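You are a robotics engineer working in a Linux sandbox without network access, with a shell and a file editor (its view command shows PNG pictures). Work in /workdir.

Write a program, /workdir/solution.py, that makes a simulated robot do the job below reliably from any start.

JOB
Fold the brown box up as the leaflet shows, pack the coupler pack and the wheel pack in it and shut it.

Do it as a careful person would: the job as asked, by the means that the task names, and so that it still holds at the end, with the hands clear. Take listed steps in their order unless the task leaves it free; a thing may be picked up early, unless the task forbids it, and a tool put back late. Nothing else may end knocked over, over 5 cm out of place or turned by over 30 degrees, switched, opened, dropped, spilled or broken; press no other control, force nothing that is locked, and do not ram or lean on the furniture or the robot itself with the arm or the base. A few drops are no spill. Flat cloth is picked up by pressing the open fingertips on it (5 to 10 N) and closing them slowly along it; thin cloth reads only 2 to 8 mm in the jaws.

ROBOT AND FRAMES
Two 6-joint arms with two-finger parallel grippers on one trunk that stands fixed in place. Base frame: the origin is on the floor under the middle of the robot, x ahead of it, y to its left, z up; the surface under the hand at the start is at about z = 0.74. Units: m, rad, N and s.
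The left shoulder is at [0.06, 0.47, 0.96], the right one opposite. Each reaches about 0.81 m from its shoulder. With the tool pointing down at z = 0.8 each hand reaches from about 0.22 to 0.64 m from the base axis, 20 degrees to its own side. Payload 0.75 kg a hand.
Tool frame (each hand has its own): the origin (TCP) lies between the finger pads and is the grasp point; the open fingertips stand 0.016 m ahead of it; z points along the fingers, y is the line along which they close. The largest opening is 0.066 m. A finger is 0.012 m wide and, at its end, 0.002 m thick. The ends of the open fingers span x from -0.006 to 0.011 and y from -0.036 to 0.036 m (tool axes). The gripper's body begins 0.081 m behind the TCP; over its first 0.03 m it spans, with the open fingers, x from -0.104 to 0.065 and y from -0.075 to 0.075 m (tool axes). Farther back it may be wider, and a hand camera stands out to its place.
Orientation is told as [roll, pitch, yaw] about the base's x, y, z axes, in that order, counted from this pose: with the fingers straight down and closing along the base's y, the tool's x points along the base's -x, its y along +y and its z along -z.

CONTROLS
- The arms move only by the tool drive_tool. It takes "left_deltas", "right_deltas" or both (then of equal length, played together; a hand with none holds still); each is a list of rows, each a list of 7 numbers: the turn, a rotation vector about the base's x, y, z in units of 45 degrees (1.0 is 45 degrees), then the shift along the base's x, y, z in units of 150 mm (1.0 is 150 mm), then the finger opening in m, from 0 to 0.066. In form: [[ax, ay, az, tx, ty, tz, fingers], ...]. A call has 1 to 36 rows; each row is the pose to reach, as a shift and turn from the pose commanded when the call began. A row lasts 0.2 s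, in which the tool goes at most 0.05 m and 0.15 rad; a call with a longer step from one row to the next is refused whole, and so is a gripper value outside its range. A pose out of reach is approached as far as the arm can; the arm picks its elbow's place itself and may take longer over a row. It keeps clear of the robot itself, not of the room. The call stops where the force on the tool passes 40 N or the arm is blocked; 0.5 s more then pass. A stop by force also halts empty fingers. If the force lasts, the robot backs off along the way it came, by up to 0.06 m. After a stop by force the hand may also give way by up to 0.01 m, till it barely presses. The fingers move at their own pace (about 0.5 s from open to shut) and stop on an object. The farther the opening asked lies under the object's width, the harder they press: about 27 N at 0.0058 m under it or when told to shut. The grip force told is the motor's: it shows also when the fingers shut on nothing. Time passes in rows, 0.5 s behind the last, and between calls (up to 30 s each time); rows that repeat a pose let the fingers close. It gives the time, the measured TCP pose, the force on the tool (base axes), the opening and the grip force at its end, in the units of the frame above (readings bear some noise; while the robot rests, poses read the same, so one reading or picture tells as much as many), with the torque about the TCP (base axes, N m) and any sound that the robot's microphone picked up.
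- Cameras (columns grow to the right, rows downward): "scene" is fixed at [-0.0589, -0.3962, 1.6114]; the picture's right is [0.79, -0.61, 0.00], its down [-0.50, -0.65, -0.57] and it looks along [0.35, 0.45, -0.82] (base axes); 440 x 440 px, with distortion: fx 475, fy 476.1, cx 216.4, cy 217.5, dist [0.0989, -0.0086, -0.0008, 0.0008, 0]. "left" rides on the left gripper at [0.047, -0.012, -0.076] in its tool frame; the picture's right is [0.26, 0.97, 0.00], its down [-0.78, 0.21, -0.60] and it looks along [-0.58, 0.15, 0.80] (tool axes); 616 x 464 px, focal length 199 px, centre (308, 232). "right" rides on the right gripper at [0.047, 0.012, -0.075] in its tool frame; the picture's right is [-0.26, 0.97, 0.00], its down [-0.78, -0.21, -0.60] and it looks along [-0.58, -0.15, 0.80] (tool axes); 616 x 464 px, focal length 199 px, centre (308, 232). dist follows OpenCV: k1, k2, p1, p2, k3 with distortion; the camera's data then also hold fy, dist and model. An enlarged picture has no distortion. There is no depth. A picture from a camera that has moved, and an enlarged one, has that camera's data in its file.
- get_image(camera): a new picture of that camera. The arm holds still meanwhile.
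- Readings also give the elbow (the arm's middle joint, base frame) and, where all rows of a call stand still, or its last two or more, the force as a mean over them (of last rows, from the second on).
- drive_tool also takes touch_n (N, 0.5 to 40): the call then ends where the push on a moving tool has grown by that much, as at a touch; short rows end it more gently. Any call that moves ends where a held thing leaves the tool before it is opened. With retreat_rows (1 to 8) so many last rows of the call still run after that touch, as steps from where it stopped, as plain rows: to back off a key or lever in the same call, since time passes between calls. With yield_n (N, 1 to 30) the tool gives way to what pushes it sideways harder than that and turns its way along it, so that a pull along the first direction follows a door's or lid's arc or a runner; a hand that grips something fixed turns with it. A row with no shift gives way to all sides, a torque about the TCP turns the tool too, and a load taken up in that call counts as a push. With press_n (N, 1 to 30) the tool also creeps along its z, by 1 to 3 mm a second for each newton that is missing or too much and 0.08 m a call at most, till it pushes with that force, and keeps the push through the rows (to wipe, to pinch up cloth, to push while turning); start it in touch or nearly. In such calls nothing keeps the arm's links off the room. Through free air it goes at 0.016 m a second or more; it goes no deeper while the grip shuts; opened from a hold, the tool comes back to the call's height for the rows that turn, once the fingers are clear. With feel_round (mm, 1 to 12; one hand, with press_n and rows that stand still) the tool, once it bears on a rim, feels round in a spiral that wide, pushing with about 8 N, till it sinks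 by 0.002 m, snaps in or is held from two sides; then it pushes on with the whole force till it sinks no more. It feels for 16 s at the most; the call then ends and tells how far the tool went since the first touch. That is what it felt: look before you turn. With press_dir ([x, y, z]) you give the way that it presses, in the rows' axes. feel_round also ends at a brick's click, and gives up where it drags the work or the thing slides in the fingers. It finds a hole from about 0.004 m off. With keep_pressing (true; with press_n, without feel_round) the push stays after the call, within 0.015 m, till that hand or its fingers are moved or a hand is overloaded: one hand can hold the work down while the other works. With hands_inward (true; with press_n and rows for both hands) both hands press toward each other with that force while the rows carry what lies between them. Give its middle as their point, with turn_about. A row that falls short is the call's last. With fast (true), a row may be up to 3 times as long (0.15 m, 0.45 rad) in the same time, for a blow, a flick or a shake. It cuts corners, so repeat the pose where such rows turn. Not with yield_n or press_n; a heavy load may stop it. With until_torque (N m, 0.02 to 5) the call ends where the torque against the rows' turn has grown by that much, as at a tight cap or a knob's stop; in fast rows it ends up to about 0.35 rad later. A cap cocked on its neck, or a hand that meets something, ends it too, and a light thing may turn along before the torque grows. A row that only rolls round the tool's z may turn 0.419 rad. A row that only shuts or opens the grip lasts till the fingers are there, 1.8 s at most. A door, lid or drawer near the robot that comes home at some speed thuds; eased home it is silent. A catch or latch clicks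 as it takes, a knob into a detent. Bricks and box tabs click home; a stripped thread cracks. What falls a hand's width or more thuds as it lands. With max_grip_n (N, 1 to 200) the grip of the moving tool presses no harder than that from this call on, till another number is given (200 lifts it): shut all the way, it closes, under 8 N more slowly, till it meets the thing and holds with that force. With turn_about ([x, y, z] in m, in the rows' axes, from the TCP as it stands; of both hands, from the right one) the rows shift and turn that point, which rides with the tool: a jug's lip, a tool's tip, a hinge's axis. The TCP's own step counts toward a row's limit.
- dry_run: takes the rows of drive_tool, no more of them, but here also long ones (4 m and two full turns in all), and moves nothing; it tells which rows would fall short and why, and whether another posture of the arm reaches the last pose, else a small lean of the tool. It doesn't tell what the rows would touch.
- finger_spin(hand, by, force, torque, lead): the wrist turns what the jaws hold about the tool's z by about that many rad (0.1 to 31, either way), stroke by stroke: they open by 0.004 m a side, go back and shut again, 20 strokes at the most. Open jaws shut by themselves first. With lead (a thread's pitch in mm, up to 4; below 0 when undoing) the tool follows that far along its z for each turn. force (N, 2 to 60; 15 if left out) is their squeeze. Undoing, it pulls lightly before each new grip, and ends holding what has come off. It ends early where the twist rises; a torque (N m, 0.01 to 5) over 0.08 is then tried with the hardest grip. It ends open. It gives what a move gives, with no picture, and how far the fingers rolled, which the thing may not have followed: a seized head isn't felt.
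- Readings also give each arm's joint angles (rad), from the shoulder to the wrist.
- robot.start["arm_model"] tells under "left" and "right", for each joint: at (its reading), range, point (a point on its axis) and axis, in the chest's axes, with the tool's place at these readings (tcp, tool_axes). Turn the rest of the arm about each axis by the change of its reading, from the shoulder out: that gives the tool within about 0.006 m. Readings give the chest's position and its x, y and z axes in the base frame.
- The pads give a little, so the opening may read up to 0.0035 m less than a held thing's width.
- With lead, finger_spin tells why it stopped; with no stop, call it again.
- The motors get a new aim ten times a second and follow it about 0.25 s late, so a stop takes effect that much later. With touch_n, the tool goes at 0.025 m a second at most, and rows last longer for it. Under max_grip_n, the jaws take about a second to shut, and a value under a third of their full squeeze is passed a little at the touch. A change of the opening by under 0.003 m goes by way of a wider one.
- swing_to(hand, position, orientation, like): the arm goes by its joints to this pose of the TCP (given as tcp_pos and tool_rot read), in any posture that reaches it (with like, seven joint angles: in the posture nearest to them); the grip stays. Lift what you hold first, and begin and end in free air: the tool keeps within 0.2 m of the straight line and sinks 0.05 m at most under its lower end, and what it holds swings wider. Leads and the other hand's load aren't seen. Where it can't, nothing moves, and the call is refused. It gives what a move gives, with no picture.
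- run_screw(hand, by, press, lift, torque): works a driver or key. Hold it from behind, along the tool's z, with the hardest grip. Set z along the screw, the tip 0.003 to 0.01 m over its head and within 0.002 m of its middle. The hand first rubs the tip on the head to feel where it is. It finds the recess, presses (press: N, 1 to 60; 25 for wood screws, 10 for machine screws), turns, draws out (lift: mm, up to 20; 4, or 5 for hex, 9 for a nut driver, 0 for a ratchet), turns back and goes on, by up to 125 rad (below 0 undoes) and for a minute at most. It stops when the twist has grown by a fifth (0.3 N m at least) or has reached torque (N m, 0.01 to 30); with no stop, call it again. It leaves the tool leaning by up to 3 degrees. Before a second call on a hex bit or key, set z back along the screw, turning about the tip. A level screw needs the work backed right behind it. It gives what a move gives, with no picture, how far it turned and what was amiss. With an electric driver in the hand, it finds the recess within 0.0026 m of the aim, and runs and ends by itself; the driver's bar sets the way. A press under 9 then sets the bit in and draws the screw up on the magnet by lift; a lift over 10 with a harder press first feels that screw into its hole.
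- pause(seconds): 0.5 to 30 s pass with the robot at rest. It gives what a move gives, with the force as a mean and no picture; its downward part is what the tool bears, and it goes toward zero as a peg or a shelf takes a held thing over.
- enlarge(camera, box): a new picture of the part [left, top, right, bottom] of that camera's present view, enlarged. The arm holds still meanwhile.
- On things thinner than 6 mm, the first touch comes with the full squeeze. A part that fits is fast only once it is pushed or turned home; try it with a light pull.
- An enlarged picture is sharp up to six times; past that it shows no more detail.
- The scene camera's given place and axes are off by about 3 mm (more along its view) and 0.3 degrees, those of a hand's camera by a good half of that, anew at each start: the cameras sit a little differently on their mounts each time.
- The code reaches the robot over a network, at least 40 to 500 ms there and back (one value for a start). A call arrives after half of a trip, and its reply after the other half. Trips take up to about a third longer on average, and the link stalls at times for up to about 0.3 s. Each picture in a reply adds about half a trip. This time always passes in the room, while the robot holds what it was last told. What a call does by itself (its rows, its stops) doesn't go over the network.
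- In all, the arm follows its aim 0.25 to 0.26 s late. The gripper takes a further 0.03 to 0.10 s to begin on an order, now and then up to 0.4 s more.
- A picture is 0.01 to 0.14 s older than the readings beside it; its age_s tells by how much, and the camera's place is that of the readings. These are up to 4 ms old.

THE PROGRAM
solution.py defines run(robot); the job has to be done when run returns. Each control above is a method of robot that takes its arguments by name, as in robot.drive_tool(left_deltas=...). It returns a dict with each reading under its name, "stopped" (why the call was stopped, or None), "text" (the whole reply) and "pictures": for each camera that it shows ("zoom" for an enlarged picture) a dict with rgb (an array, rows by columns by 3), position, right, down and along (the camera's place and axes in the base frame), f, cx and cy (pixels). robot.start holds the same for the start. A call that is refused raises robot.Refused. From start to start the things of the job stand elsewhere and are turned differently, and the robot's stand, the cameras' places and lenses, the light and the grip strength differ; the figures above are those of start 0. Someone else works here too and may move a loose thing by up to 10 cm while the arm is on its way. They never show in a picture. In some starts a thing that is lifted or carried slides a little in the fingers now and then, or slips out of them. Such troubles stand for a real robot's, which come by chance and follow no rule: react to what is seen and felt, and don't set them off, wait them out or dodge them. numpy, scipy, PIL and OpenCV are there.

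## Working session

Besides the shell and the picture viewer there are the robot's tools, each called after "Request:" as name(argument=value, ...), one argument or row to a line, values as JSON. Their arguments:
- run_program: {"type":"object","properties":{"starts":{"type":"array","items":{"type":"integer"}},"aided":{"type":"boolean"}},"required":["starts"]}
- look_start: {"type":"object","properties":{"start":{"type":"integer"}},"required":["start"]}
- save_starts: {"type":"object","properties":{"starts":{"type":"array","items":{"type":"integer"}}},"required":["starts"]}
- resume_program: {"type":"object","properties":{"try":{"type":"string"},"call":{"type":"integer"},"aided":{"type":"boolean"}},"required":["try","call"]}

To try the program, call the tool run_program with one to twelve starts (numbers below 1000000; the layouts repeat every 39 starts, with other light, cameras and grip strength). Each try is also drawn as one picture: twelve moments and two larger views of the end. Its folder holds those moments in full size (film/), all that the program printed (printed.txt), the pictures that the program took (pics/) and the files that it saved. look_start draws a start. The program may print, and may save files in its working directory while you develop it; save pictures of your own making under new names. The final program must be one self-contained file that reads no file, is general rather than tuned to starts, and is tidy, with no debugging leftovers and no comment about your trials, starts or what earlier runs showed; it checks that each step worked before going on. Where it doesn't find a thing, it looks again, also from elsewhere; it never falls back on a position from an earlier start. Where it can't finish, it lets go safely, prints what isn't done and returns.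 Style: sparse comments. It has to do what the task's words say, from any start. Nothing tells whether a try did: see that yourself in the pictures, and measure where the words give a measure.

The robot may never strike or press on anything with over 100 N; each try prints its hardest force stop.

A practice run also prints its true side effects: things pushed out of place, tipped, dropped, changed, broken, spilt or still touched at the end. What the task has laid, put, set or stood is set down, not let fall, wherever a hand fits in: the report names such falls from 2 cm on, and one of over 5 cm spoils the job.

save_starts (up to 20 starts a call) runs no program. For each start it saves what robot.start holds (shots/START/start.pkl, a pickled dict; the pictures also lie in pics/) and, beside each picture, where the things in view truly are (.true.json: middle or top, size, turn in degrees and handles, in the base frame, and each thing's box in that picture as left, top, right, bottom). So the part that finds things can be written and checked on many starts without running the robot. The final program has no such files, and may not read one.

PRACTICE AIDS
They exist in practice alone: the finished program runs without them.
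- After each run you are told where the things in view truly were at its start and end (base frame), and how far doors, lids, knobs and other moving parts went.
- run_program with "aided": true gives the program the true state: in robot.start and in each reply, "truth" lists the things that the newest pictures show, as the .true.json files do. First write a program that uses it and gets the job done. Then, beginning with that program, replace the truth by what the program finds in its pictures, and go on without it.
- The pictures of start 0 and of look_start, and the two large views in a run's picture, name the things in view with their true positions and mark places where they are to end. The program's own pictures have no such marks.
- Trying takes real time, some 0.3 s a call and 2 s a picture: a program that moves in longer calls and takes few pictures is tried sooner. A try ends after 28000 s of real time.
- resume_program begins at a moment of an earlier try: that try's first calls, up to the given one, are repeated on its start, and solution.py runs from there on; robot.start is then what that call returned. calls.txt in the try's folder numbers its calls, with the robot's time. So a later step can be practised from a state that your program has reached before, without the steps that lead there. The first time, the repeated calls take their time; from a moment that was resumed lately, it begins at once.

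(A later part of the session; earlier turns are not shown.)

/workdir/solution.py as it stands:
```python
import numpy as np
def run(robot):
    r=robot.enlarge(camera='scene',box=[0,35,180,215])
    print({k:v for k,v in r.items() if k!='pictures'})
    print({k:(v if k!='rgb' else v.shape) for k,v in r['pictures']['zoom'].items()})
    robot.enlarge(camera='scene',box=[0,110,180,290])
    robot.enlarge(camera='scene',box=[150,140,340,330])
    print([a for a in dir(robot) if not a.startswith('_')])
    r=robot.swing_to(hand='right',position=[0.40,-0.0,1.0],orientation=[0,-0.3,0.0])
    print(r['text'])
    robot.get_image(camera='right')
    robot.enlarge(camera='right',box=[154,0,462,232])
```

Request:
run_program(
  starts=[8],
  aided=true,
)

```text
start 8: the program crashed; ended at 1 s after 4 calls; force stops 0; side effects: none; picture: runs/003_start8/film.png
truly, at the start (base frame, m): brown box middle [0.422, -0.024, 0.741], turned 11.0 degrees; coupler pack middle [0.469, 0.348, 0.748], turned -152.0 degrees; brown box inside top [0.422, -0.022, 0.743], turned 11.0 degrees; wheel pack middle [0.448, -0.303, 0.748], turned 58.0 degrees; brown box left front ear middle [0.32, -0.14, 0.741], turned to -0.0 degrees (shut 90.0, open 0.0); brown box inner wall middle [0.45, -0.174, 0.741], turned to -0.0 degrees (shut 90.0, open 0.0); brown box wall top middle [0.445, -0.146, 0.741], turned to -0.0 degrees (shut 90.0, open 0.0); brown box front wall middle [0.44, -0.117, 0.741], turned to -0.0 degrees (shut 90.0, open 0.0); brown box left lid wing middle [0.278, 0.139, 0.741], turned to 0.0 degrees (shut 90.0, open 0.0); brown box lid middle [0.388, 0.157, 0.741], turned to -0.0 degrees (shut 90.0, open 0.0); brown box back wall middle [0.405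, 0.069, 0.741], turned to -0.0 degrees (shut 90.0, open 0.0); brown box left back ear middle [0.285, 0.046, 0.741], turned to 0.0 degrees (shut 90.0, open 0.0); brown box left side middle [0.302, -0.047, 0.741], turned to 0.0 degrees (shut 90.0, open 0.0); brown box lid flap middle [0.372, 0.24, 0.741], turned to 0.0 degrees (shut 90.0, open 0.0); brown box right front ear middle [0.56, -0.095, 0.741], turned to -0.0 degrees (shut 90.0, open 0.0); brown box right lid wing middle [0.497, 0.181, 0.741], turned to 0.0 degrees (shut 90.0, open 0.0)
truly, at the end (base frame, m): brown box middle [0.422, -0.024, 0.741], turned 11.0 degrees; coupler pack middle [0.469, 0.348, 0.748], turned -152.0 degrees; brown box inside top [0.422, -0.022, 0.743], turned 11.0 degrees; wheel pack middle [0.448, -0.303, 0.748], turned 58.0 degrees; brown box left front ear middle [0.32, -0.14, 0.741], turned to -0.0 degrees (shut 90.0, open 0.0); brown box inner wall middle [0.45, -0.174, 0.741], turned to -0.0 degrees (shut 90.0, open 0.0); brown box wall top middle [0.445, -0.146, 0.741], turned to -0.0 degrees (shut 90.0, open 0.0); brown box front wall middle [0.44, -0.117, 0.741], turned to -0.0 degrees (shut 90.0, open 0.0); brown box left lid wing middle [0.278, 0.139, 0.741], turned to 0.0 degrees (shut 90.0, open 0.0); brown box lid middle [0.388, 0.157, 0.741], turned to -0.0 degrees (shut 90.0, open 0.0); brown box back wall middle [0.405, 0.069, 0.741], turned to -0.0 degrees (shut 90.0, open 0.0); brown box left back ear middle [0.285, 0.046, 0.741], turned to 0.0 degrees (shut 90.0, open 0.0); brown box left side middle [0.302, -0.047, 0.741], turned to 0.0 degrees (shut 90.0, open 0.0); brown box lid flap middle [0.372, 0.24, 0.741], turned to 0.0 degrees (shut 90.0, open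 0.0); brown box right front ear middle [0.56, -0.095, 0.741], turned to -0.0 degrees (shut 90.0, open 0.0); brown box right lid wing middle [0.497, 0.181, 0.741], turned to 0.0 degrees (shut 90.0, open 0.0)
truly, parts that move: brown box left front ear turns from 90 (shut) to 0 (open) degrees: -0 at the start, -0 to -0 on the way, -0 at the end; brown box inner wall turns from 90 (shut) to 0 (open) degrees: -0 at the start, -0 to -0 on the way, -0 at the end; brown box wall top turns from 90 (shut) to 0 (open) degrees: -0 at the start, -0 to -0 on the way, -0 at the end; brown box front wall turns from 90 (shut) to 0 (open) degrees: -0 at the start, -0 to -0 on the way, -0 at the end; brown box left lid wing turns from 90 (shut) to 0 (open) degrees: 0 at the start, 0 to 0 on the way, 0 at the end; brown box lid turns from 90 (shut) to 0 (open) degrees: -0 at the start, -0 to -0 on the way, -0 at the end; brown box back wall turns from 90 (shut) to 0 (open) degrees: -0 at the start, -0 to -0 on the way, -0 at the end; brown box left back ear turns from 90 (shut) to 0 (open) degrees: 0 at the start, 0 to 0 on the way, 0 at the end
 'centre': [0.278, 0.139, 0.741], 'handles': [[0.261, 0.148, 0.741]], 'moves': 'turns', 'axis': [-0.19, 0.98, 0.0], 'pivot': [0.298, 0.14, 0.741], 'now': 0.0, 'shut_open': [90.0, 0.0]}, {'name': 'brown box lid', 'centre': [0.388, 0.157, 0.741], 'moves': 'turns', 'axis': [0.98, 0.19, 0.0], 'pivot': [0.4, 0.094, 0.741], 'now': -0.0, 'shut_open': [90.0, 0.0]}, {'name': 'brown box back wall', 'centre': [0.405, 0.069, 0.741], 'moves': 'turns', 'axis': [0.98, 0.19, 0.0], 'pivot': [0.409, 0.044, 0.741], 'now': -0.0, 'shut_open': [90.0, 0.0]}, {'name': 'brown box left back ear', 'centre': [0.285, 0.046, 0.741], 'handles': [[0.291, 0.069, 0.741]], 'moves':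 'turns', 'axis': [0.98, 0.19, 0.0], 'pivot': [0.289, 0.018, 0.741], 'now': 0.0, 'shut_open': [90.0, 0.0]}, {'name': 'brown box left side', 'centre': [0.302, -0.047, 0.741], 'moves': 'turns', 'axis': [-0.19, 0.98, 0.0], 'pivot': [0.327, -0.042, 0.741], 'now': 0.0, 'shut_open': [90.0, 0.0]}, {'name': 'brown box lid flap', 'centre': [0.372, 0.24, 0.741], 'handles': [[0.37, 0.254, 0.741]], 'moves': 'turns', 'axis': [0.98, 0.19, 0.0], 'pivot': [0.376, 0.22, 0.741], 'now': 0.0, 'shut_open': [90.0, 0.0]}, {'name': 'brown box right front ear', 'centre': [0.56, -0.095, 0.741], 'handles': [[0.56, -0.118, 0.741]], 'moves': 'turns', 'axis': [-0.98, -0.19, 0.0], 'pivot': [0.555, -0.066, 0.741], 'now': -0.0, 'shut_open': [90.0, 0.0]}, {'name': 'brown box right lid wing', 'centre': [0.497, 0.181, 0.741], 'handles': [[0.51, 0.195, 0.741]], 'moves': 'turns', 'axis': [0.19, -0.98, 0.0], 'pivot': [0.479, 0.174, 0.741], 'now': 0.0, 'shut_open': [90.0, 0.0]}]}
{'position': array([0.2919, 0.71  , 1.5019]), 'right': array([-0.9685, -0.2492,  0.    ]), 'down': array([-0.1823,  0.7086, -0.6817]), 'along': array([ 0.1699, -0.6602, -0.7317]), 'f': 1184.6, 'cx': 528.7, 'cy': 445.9, 'age_s': 0.04, 'rgb': (440, 440, 3)}
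['Refused', 'start']
Traceback (most recent call last):
  File "solution.py", line 9, in run
    r=robot.swing_to(hand='right',position=[0.40,-0.0,1.0],orientation=[0,-0.3,0.0])
Refused: it found no way there; nothing moved
```

```bash
cd /workdir && ls -R runs/003_start8; cat runs/003_start8/calls.txt; python3 -c "
from PIL import Image
import glob
f=sorted(glob.glob('runs/003_start8/pics/*zoom*.png'))
ims=[Image.open(x).resize((880,880),Image.LANCZOS) for x in f]
W=Image.new('RGB',(1760,880))
for i,m in enumerate(ims[:2]): W.paste(m,(880*i,0))
W.save('dev/a.png'); ims[2].save('dev/b.png')
"
```

```text
runs/003_start8:
calls.txt
film
film.png
pics
printed.txt
solution.py

runs/003_start8/film:
00_0s.png
01_0s.png
02_0s.png
03_0s.png
04_0s.png
05_0s.png
06_1s.png
07_1s.png
08_1s.png
09_1s.png
10_1s.png
11_1s.png

runs/003_start8/pics:
000_left.json
000_left.png
000_right.json
000_right.png
000_scene.json
000_scene.png
001_zoom.json
001_zoom.png
002_zoom.json
002_zoom.png
003_zoom.json
003_zoom.png
1 0.1 s enlarge
2 0.3 s enlarge
3 0.6 s enlarge
```

View /workdir/dev/a.png

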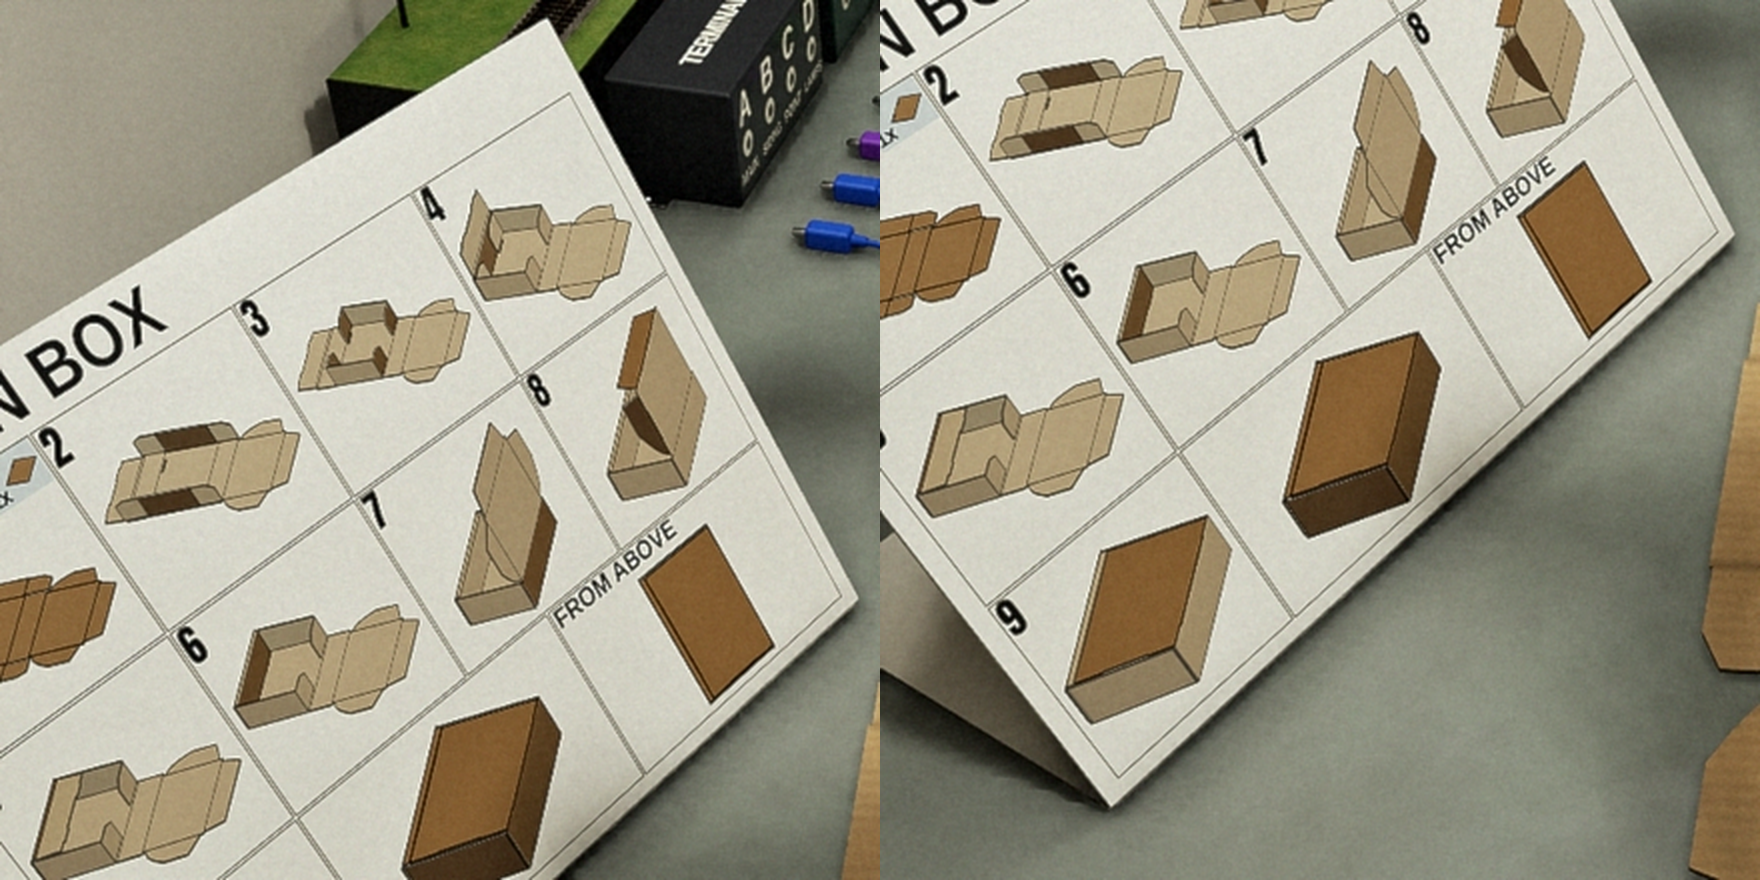

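View /workdir/dev/b.png

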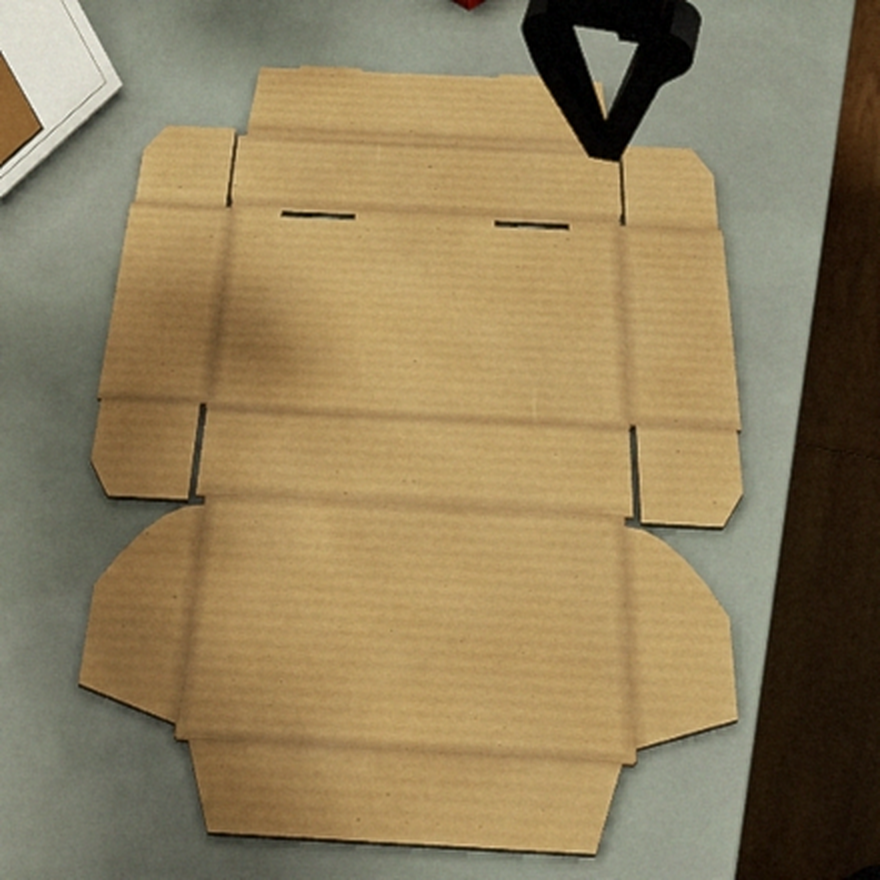

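```bash
cd /workdir && cat > dev/geo.py <<'E'
import json,pickle,numpy as np,collections,cv2
from PIL import Image
acc=collections.defaultdict(list)
def frame(T):
    c=np.array(T['brown box']['centre'])
    a=np.array(T['brown box lid flap']['centre'] if 'brown box lid flap' in T else T['brown box lid']['centre']); b=np.array(T['brown box inner wall']['centre'] if 'brown box inner wall' in T else c)
    v=(a-b); v[2]=0; v/=np.linalg.norm(v); u=np.array([v[1],-v[0],0])
    return c,np.array([u,v,[0,0,1]])
if __name__=='__main__':
  for s in range(39):
    d=json.load(open(f'shots/{s}/pics/000_scene.true.json'))
    T={t['name']:t for t in d['things']}
    c,R=frame(T)
    if s==8: c8,R8=c,R
    for n,t in T.items():
        if 'leaflet' in n: print(t)
        if 'brown' not in n: continue
        for k in ['centre','pivot','top']:
            if k in t: acc[n,k].append(R@(np.array(t[k])-c))
        if 'handles' in t: acc[n,'handle'].append(R@(np.array(t['handles'][0])-c))
        if 'axis' in t: acc[n,'axis'].append(R@np.array(t['axis'])/1000)
  for k in sorted(acc): print(k,len(acc[k]),np.round(np.mean(acc[k],0)*1000,1))
  cam=json.load(open('runs/003_start8/pics/003_zoom.json')); im=np.array(Image.open('runs/003_start8/pics/003_zoom.png'))
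  S=3
  U,V=np.meshgrid(np.arange(-160*S,160*S)/S/1000,np.arange(300*S,-190*S,-1)/S/1000)
  P=c8+U[...,None]*R8[0]+V[...,None]*R8[1]; P[...,2]=0.743
  D=P-cam['position']; z=D@cam['along']
  x=cam['f']*(D@cam['right'])/z+cam['cx']-.5; y=cam['f']*(D@cam['down'])/z+cam['cy']-.5
  o=cv2.remap(im,x.astype('f4'),y.astype('f4'),cv2.INTER_CUBIC)
  Image.fromarray(o).save('dev/a.png')
E
python3 dev/geo.py
```

```text
{'name': 'box leaflet', 'centre': [0.607, 0.051, 0.873], 'size': [0.42, 0.193, 0.265], 'yaw': -88.0, 'tilt': 0, 'foot_top_z': [0.74, 1.005], 'box': [209, 47, 364, 229]}
('brown box', 'centre') 39 [0. 0. 0.]
('brown box back wall', 'axis') 39 [ 1. -0.  0.]
('brown box back wall', 'centre') 39 [ 0.  94.7  0. ]
('brown box back wall', 'pivot') 39 [-0.1 69.1  0. ]
('brown box front wall', 'axis') 38 [-1.  0.  0.]
('brown box front wall', 'centre') 38 [ -0.1 -94.8   0. ]
('brown box front wall', 'pivot') 38 [  0.1 -69.2   0. ]
('brown box inner wall', 'axis') 35 [-1. -0.  0.]
('brown box inner wall', 'centre') 35 [   0. -152.    0.]
('brown box inner wall', 'handle') 35 [   0.  -169.1    0. ]
('brown box inner wall', 'pivot') 35 [   0.  -126.9    0. ]
('brown box inside', 'top') 39 [0.1 1.6 2. ]
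('brown box left back ear', 'axis') 33 [ 1. -0.  0.]
('brown box left back ear', 'centre') 33 [-122.    94.3    0. ]
('brown box left back ear', 'handle') 33 [-111.7  116.2    0. ]
('brown box left back ear', 'pivot') 33 [-122.7   65.7    0. ]
('brown box left front ear', 'axis') 29 [-1. -0.  0.]
('brown box left front ear', 'centre') 29 [-122.  -95.    0.]
('brown box left front ear', 'handle') 29 [-111.9 -117.7    0. ]
('brown box left front ear', 'pivot') 29 [-122.7  -65.7    0. ]
('brown box left lid wing', 'axis') 36 [0. 1. 0.]
('brown box left lid wing', 'centre') 36 [-111.2  187.2    0. ]
('brown box left lid wing', 'handle') 36 [-127.   199.3    0. ]
('brown box left lid wing', 'pivot') 36 [-92.  184.4   0. ]
('brown box left side', 'axis') 31 [0. 1. 0.]
('brown box left side', 'centre') 31 [-122.3    0.     0. ]
('brown box left side', 'pivot') 31 [-96.6   0.    0. ]
('brown box lid', 'axis') 39 [ 1. -0.  0.]
('brown box lid', 'centre') 39 [ -0.  184.2   0. ]
('brown box lid', 'pivot') 39 [  0.  120.1   0. ]
('brown box lid flap', 'axis') 37 [ 1. -0.  0.]
('brown box lid flap', 'centre') 37 [  0.  269.1   0. ]
('brown box lid flap', 'handle') 37 [  0.  283.1   0. ]
('brown box lid flap', 'pivot') 37 [  0.  248.1   0. ]
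('brown box right back ear', 'axis') 27 [ 1. -0.  0.]
('brown box right back ear', 'centre') 27 [122.   94.1   0. ]
('brown box right back ear', 'handle') 27 [117.8 116.    0. ]
('brown box right back ear', 'pivot') 27 [122.7  65.5   0. ]
('brown box right front ear', 'axis') 26 [-1. -0.  0.]
('brown box right front ear', 'centre') 26 [122. -95.   0.]
('brown box right front ear', 'handle') 26 [ 117.8 -117.7    0. ]
('brown box right front ear', 'pivot') 26 [122.8 -65.7   0. ]
('brown box right lid wing', 'axis') 34 [-0. -1.  0.]
('brown box right lid wing', 'centre') 34 [111.1 187.2   0. ]
('brown box right lid wing', 'handle') 34 [127.  199.4   0. ]
('brown box right lid wing', 'pivot') 34 [ 92.  184.3   0. ]
('brown box right side', 'axis') 18 [-0. -1.  0.]
('brown box right side', 'centre') 18 [ 1.222e+02 -1.000e-01  0.000e+00]
('brown box right side', 'pivot') 18 [96.6 -0.1  0. ]
('brown box wall top', 'axis') 36 [-1.  0.  0.]
('brown box wall top', 'centre') 36 [-1.000e-01 -1.237e+02  0.000e+00]
('brown box wall top', 'pivot') 36 [  -0.  -120.2    0. ]
```

View /workdir/dev/a.png

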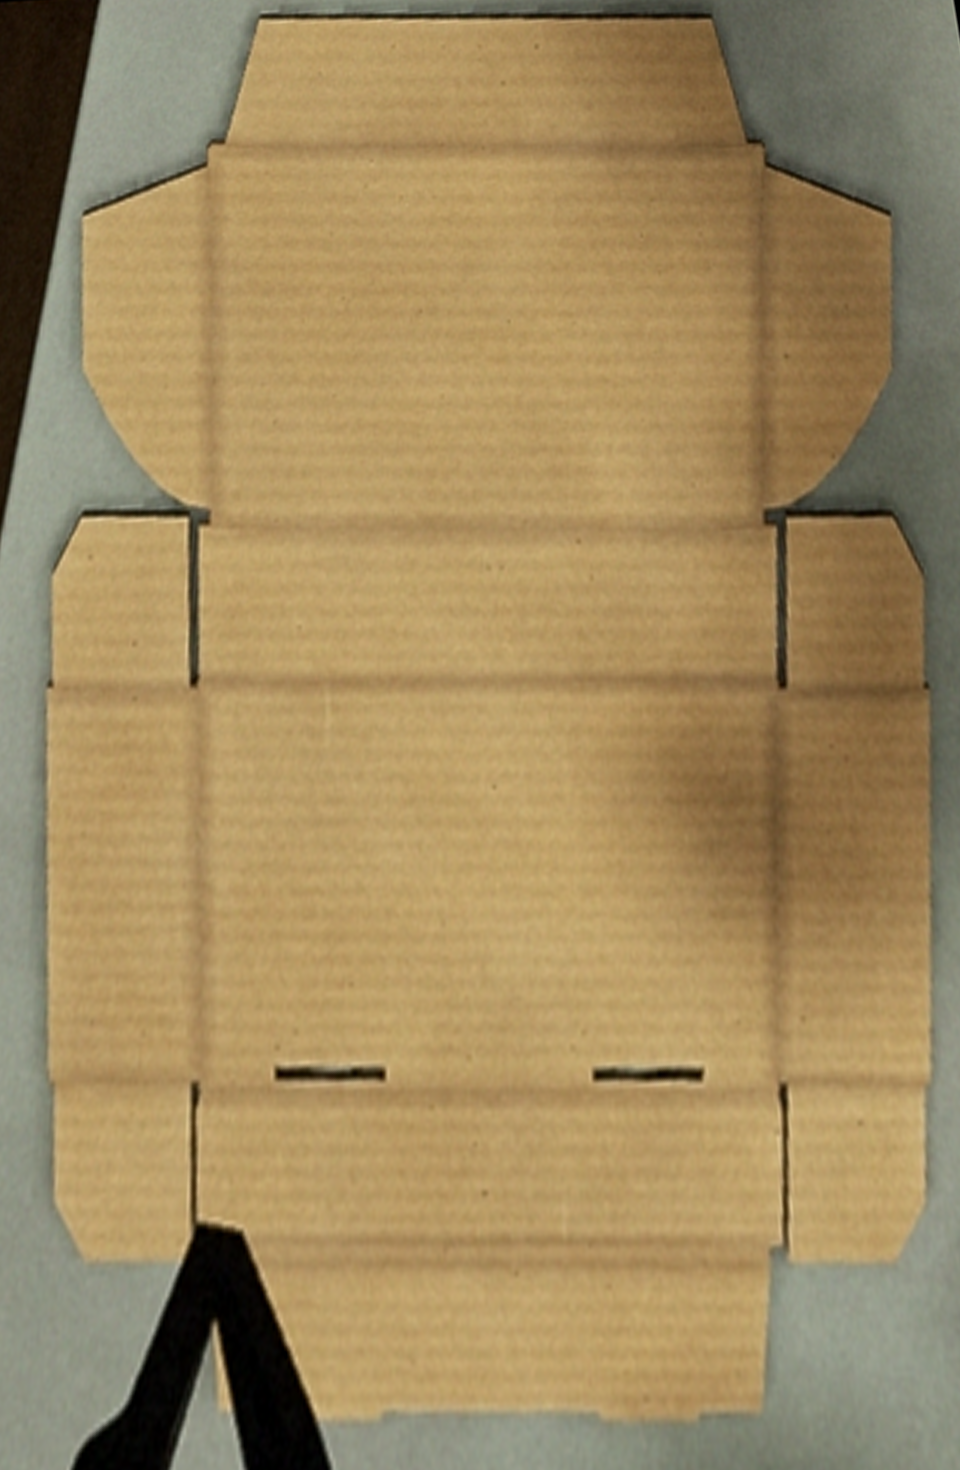

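```bash
cd /workdir && cat > dev/lib0.py <<'E'
import pickle
import time

import cv2
import numpy as np
from scipy.spatial.transform import Rotation as Rot

R0 = np.diag([-1.0, 1.0, -1.0])
SIDES = ('left', 'right')
rad = np.radians


def rv(v):
    return Rot.from_rotvec(v).as_matrix()


def lg(R):
    return Rot.from_matrix(R).as_rotvec()


def tool(az, tilt, roll=0.0):
    return Rot.from_euler('ZYZ', [az, -tilt, roll], degrees=True).as_matrix() @ R0


class Rig:
    def __init__(self, robot):
        self.robot = robot
        self.r = robot.start
        self.log = [('start', {}, robot.start)]
        self.cmd = {s: self.read(s) for s in SIDES}
        self.w = {s: min(0.066, max(0, self.r[s + '_width'])) for s in SIDES}

    def read(self, s):
        return np.array(self.r[s + '_tcp_pos']), Rot.from_euler('xyz', self.r[s + '_tool_rot']).as_matrix() @ R0

    def call(self, name, **kw):
        t = time.time()
        r = getattr(self.robot, name)(**kw)
        r['wall'] = time.time() - t
        self.log.append((name, kw, r))
        if 'left_tcp_pos' in r:
            self.r = r
        return r

    def move(self, left=None, right=None, step=0.03, turn=0.13, **kw):
        rows = {}
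        for s, way in (('left', left), ('right', right)):
            if way is None:
                continue
            p, R = self.cmd[s]
            w = self.w[s]
            rows[s] = []
            for p1, R1, w1 in way:
                p1 = p if p1 is None else np.array(p1, float)
                R1 = R if R1 is None else R1
                w = w if w1 is None else w1
                d = lg(R1 @ R.T)
                n = int(max(np.linalg.norm(p1 - p) / step, np.linalg.norm(d) / turn)) + 1
                rows[s] += [(p + (p1 - p) * i / n, rv(d * i / n) @ R, w) for i in range(1, n + 1)]
                p, R = p1, R1
        n = max(map(len, rows.values()))
        for s in rows:
            rows[s] += [rows[s][-1]] * (n - len(rows[s]))
        for k in range(0, n, 36):
            a = {}
            for s in rows:
                p0, R1 = self.cmd[s]
                part = rows[s][k:k + 36]
                a[s + '_deltas'] = [[*map(float, lg(R @ R1.T) / rad(45)), *map(float, (p - p0) / 0.15), float(w)] for p, R, w in part]
                self.cmd[s] = part[-1][:2]
                self.w[s] = part[-1][2]
            r = self.call('drive_tool', **a, **kw)
            r['cmd'] = dict(self.cmd)
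            if r['stopped']:
                print('STOP', r['stopped'])
                for s in rows:
                    self.cmd[s] = self.read(s)
                break
        return r

    def save(self):
        pickle.dump(self.log, open('log.pkl', 'wb'))
E
cat > dev/e1.py <<'E'

def run(robot):
    g = Rig(robot)
    try:
        r = g.move(left=[([0.30, 0.35, 1.0], tool(-30, 0), 0.066)], right=[([0.36, -0.15, 0.95], tool(45, 10), 0.066)])
        print(r['text'], r.keys(), r['pictures'].keys(), r['wall'])
        r = g.call('get_image', camera='right'); print(r['text'], r.keys(), r['wall'])
        r = g.move(right=[([0.36, -0.15, 0.9], tool(60, 40), 0.0)]); print(r['wall'])
        g.call('get_image', camera='right')
        r = g.move(right=[([0.36, -0.20, 0.85], tool(90, 50), 0.033)])
        g.call('get_image', camera='right')
        r = g.move(right=[([0.40, -0.30, 0.80], tool(100, 30), 0.066)])
        g.call('get_image', camera='right')
        r = g.move(right=[([0.40, -0.30, 0.80], tool(0, 0), 0.066)])
        g.call('get_image', camera='right')
        r = g.call('dry_run', right_deltas=[[0,0,0,3,0,0,0.066]]); print(r['text'])
    finally:
        g.save()
E
cat dev/lib0.py dev/e1.py > solution.py
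```

```text
(no output)
```

Request:
run_program(
  starts=[8],
  aided=true,
)

```text
start 8: the program ran to its end; ended at 12 s after 11 calls; force stops 0; side effects: none; picture: runs/004_start8/film.png
truly, at the start (base frame, m): brown box middle [0.422, -0.024, 0.741], turned 11.0 degrees; coupler pack middle [0.469, 0.348, 0.748], turned -152.0 degrees; brown box inside top [0.422, -0.022, 0.743], turned 11.0 degrees; wheel pack middle [0.448, -0.303, 0.748], turned 58.0 degrees; brown box left front ear middle [0.32, -0.14, 0.741], turned to -0.0 degrees (shut 90.0, open 0.0); brown box inner wall middle [0.45, -0.174, 0.741], turned to -0.0 degrees (shut 90.0, open 0.0); brown box wall top middle [0.445, -0.146, 0.741], turned to -0.0 degrees (shut 90.0, open 0.0); brown box front wall middle [0.44, -0.117, 0.741], turned to -0.0 degrees (shut 90.0, open 0.0); brown box left lid wing middle [0.278, 0.139, 0.741], turned to 0.0 degrees (shut 90.0, open 0.0); brown box lid middle [0.388, 0.157, 0.741], turned to -0.0 degrees (shut 90.0, open 0.0); brown box back wall middle [0.405, 0.069, 0.741], turned to -0.0 degrees (shut 90.0, open 0.0); brown box left back ear middle [0.285, 0.046, 0.741], turned to 0.0 degrees (shut 90.0, open 0.0); brown box left side middle [0.302, -0.047, 0.741], turned to 0.0 degrees (shut 90.0, open 0.0); brown box lid flap middle [0.372, 0.24, 0.741], turned to 0.0 degrees (shut 90.0, open 0.0); brown box right front ear middle [0.56, -0.095, 0.741], turned to -0.0 degrees (shut 90.0, open 0.0); brown box right lid wing middle [0.497, 0.181, 0.741], turned to 0.0 degrees (shut 90.0, open 0.0)
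truly, at the end (base frame, m): brown box middle [0.422, -0.024, 0.741], turned 11.0 degrees; coupler pack middle [0.469, 0.348, 0.748], turned -152.0 degrees; brown box inside top [0.422, -0.022, 0.743], turned 11.0 degrees; wheel pack middle [0.448, -0.303, 0.748], turned 58.0 degrees; brown box inner wall middle [0.45, -0.174, 0.741], turned to -0.0 degrees (shut 90.0, open 0.0); brown box wall top middle [0.445, -0.146, 0.741], turned to -0.0 degrees (shut 90.0, open 0.0); brown box left front ear middle [0.32, -0.14, 0.741], turned to -0.0 degrees (shut 90.0, open 0.0); brown box front wall middle [0.44, -0.117, 0.741], turned to -0.0 degrees (shut 90.0, open 0.0); brown box right front ear middle [0.56, -0.095, 0.741], turned to -0.0 degrees (shut 90.0, open 0.0); brown box left side middle [0.302, -0.047, 0.741], turned to 0.0 degrees (shut 90.0, open 0.0); blue lead middle [0.601, -0.482, 0.743]; brown box lid flap middle [0.372, 0.24, 0.741], turned to 0.0 degrees (shut 90.0, open 0.0); brown box left lid wing middle [0.278, 0.139, 0.741], turned to 0.0 degrees (shut 90.0, open 0.0); brown box right side middle [0.542, -0.001, 0.741], turned to 0.0 degrees (shut 90.0, open 0.0); brown box lid middle [0.388, 0.157, 0.741], turned to -0.0 degrees (shut 90.0, open 0.0); purple lead middle [0.601, -0.588, 0.743]
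truly, parts that move: brown box left front ear turns from 90 (shut) to 0 (open) degrees: -0 at the start, -0 to -0 on the way, -0 at the end; brown box inner wall turns from 90 (shut) to 0 (open) degrees: -0 at the start, -0 to -0 on the way, -0 at the end; brown box wall top turns from 90 (shut) to 0 (open) degrees: -0 at the start, -0 to -0 on the way, -0 at the end; brown box front wall turns from 90 (shut) to 0 (open) degrees: -0 at the start, -0 to -0 on the way, -0 at the end; brown box left lid wing turns from 90 (shut) to 0 (open) degrees: 0 at the start, 0 to 0 on the way, 0 at the end; brown box lid turns from 90 (shut) to 0 (open) degrees: -0 at the start, -0 to -0 on the way, -0 at the end; brown box back wall turns from 90 (shut) to 0 (open) degrees: -0 at the start, -0 to -0 on the way, -0 at the end; brown box left back ear turns from 90 (shut) to 0 (open) degrees: 0 at the start, 0 to 0 on the way, 0 at the end
clock: 2.4
left_tcp_pos: [0.2997, 0.3497, 1.0035]
left_tool_rot: [-0.017, 0.012, -0.523]
left_wrist_force: [6.4, -3.8, 2.2]
left_torque: [0.13, 0.17, 0.02]
left_width: 0.0659
left_grasp_force: 0.0
left_joint angles: [0.452, -0.271, 0.0, 2.049, 0.017, 1.377, -0.077]
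left_elbow: [0.04, 0.4798, 1.2651]
right_tcp_pos: [0.3594, -0.1517, 0.9429]
right_tool_rot: [0.012, -0.145, 0.78]
right_wrist_force: [7.6, 7.9, 0.2]
right_torque: [-0.2, 0.19, 0.03]
right_width: 0.0659
right_grasp_force: 0.0
right_joint angles: [0.813, 0.225, 0.0, 1.681, 0.009, 1.091, 0.026]
right_elbow: [0.1459, -0.379, 1.239]
left joints allow a turn about the tool's z of: [2.967, -3.142]
right joints allow a turn about the tool's z of: [2.967, -2.967]
chest position: [0.0001, -0.0002, 0.96]
chest axes: [[1.0, 0.0, 0.0], [0.0, 1.0, 0.0], [0.0, 0.0, 1.0]] dict_keys(['stopped', 'text', 'clock', 'left_tcp_pos', 'left_tool_rot', 'left_wrist_force', 'left_torque', 'left_width', 'left_grasp_force', 'left_joint angles', 'left_elbow', 'right_tcp_pos', 'right_tool_rot', 'right_wrist_force', 'right_torque', 'right_width', 'right_grasp_force', 'right_joint angles', 'right_elbow', "left joints allow a turn about the tool's z of", "right joints allow a turn about the tool's z of", 'chest position', 'chest axes', 'truth', 'pictures', 'wall', 'cmd']) dict_keys([]) 2.6502623558044434
taken dict_keys(['stopped', 'text', 'taken', 'truth', 'pictures', 'wall']) 1.0453062057495117
1.8707990646362305
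right hand would fall short: row 1 (row 1: joint 2 at its end (1 is at the shoulder); short by 0.208 m and 0.0 rad; no clear posture reaches the last pose from here)
```

```bash
cd /workdir; d=$(ls -d runs/* | tail -1); ls $d $d/pics .; cat $d/printed.txt | cut -c1-700; cat $d/calls.txt
```

```text
.:
dev
pics
runs
shots
solution.py
start0

runs/004_start8:
calls.txt
film
film.png
log.pkl
pics
printed.txt
solution.py

runs/004_start8/pics:
000_left.json
000_left.png
000_right.json
000_right.png
000_scene.json
000_scene.png
002_right.json
002_right.png
004_right.json
004_right.png
007_right.json
007_right.png
009_right.json
009_right.png
012_right.json
012_right.png
clock: 2.4
left_tcp_pos: [0.2997, 0.3497, 1.0035]
left_tool_rot: [-0.017, 0.012, -0.523]
left_wrist_force: [6.4, -3.8, 2.2]
left_torque: [0.13, 0.17, 0.02]
left_width: 0.0659
left_grasp_force: 0.0
left_joint angles: [0.452, -0.271, 0.0, 2.049, 0.017, 1.377, -0.077]
left_elbow: [0.04, 0.4798, 1.2651]
right_tcp_pos: [0.3594, -0.1517, 0.9429]
right_tool_rot: [0.012, -0.145, 0.78]
right_wrist_force: [7.6, 7.9, 0.2]
right_torque: [-0.2, 0.19, 0.03]
right_width: 0.0659
right_grasp_force: 0.0
right_joint angles: [0.813, 0.225, 0.0, 1.681, 0.009, 1.091, 0.026]
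right_elbow: [0.1459, -0.379, 1.239]
left joints allow a turn about the tool's z of: [2.967, -3.142]
right joints allow a turn about the tool's z of: [2.967, -2.967]
chest position: [0.0001, -0.0002, 0.96]
chest axes: [[1.0, 0.0, 0.0], [0.0, 1.0, 0.0], [0.0, 0.0, 1.0]] dict_keys(['stopped', 'text', 'clock', 'left_tcp_pos', 'left_tool_rot', 'left_wrist_force', 'left_torque', 'left_width', 'left_grasp_force', 'left_joint angles', 'left_elbow', 'right_tcp_pos', 'right_tool_rot', 'right_wrist_force', 'right_torque', 'right_width', 'right_grasp_force', 'right_joint angles', 'right_elbow', "left joints allow a turn about the tool's z of", "right joints allow a turn about the tool's z of", 'chest position', 'chest axes', 'truth', 'pictures', 'wall', 'cmd']) dict_keys([]) 2.6502623558044434
taken dict_keys(['stopped', 'text', 'taken', 'truth', 'pictures', 'wall']) 1.0453062057495117
1.8707990646362305
right hand would fall short: row 1 (row 1: joint 2 at its end (1 is at the shoulder); short by 0.208 m and 0.0 rad; no clear posture reaches the last pose from here)
1 2.4 s drive_tool
2 2.5 s get_image
3 4.3 s drive_tool
4 4.4 s get_image
5 6.1 s drive_tool
6 6.2 s get_image
7 7.7 s drive_tool
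8 7.8 s get_image
9 11.5 s drive_tool
10 11.7 s get_image
11 11.8 s dry_run
```

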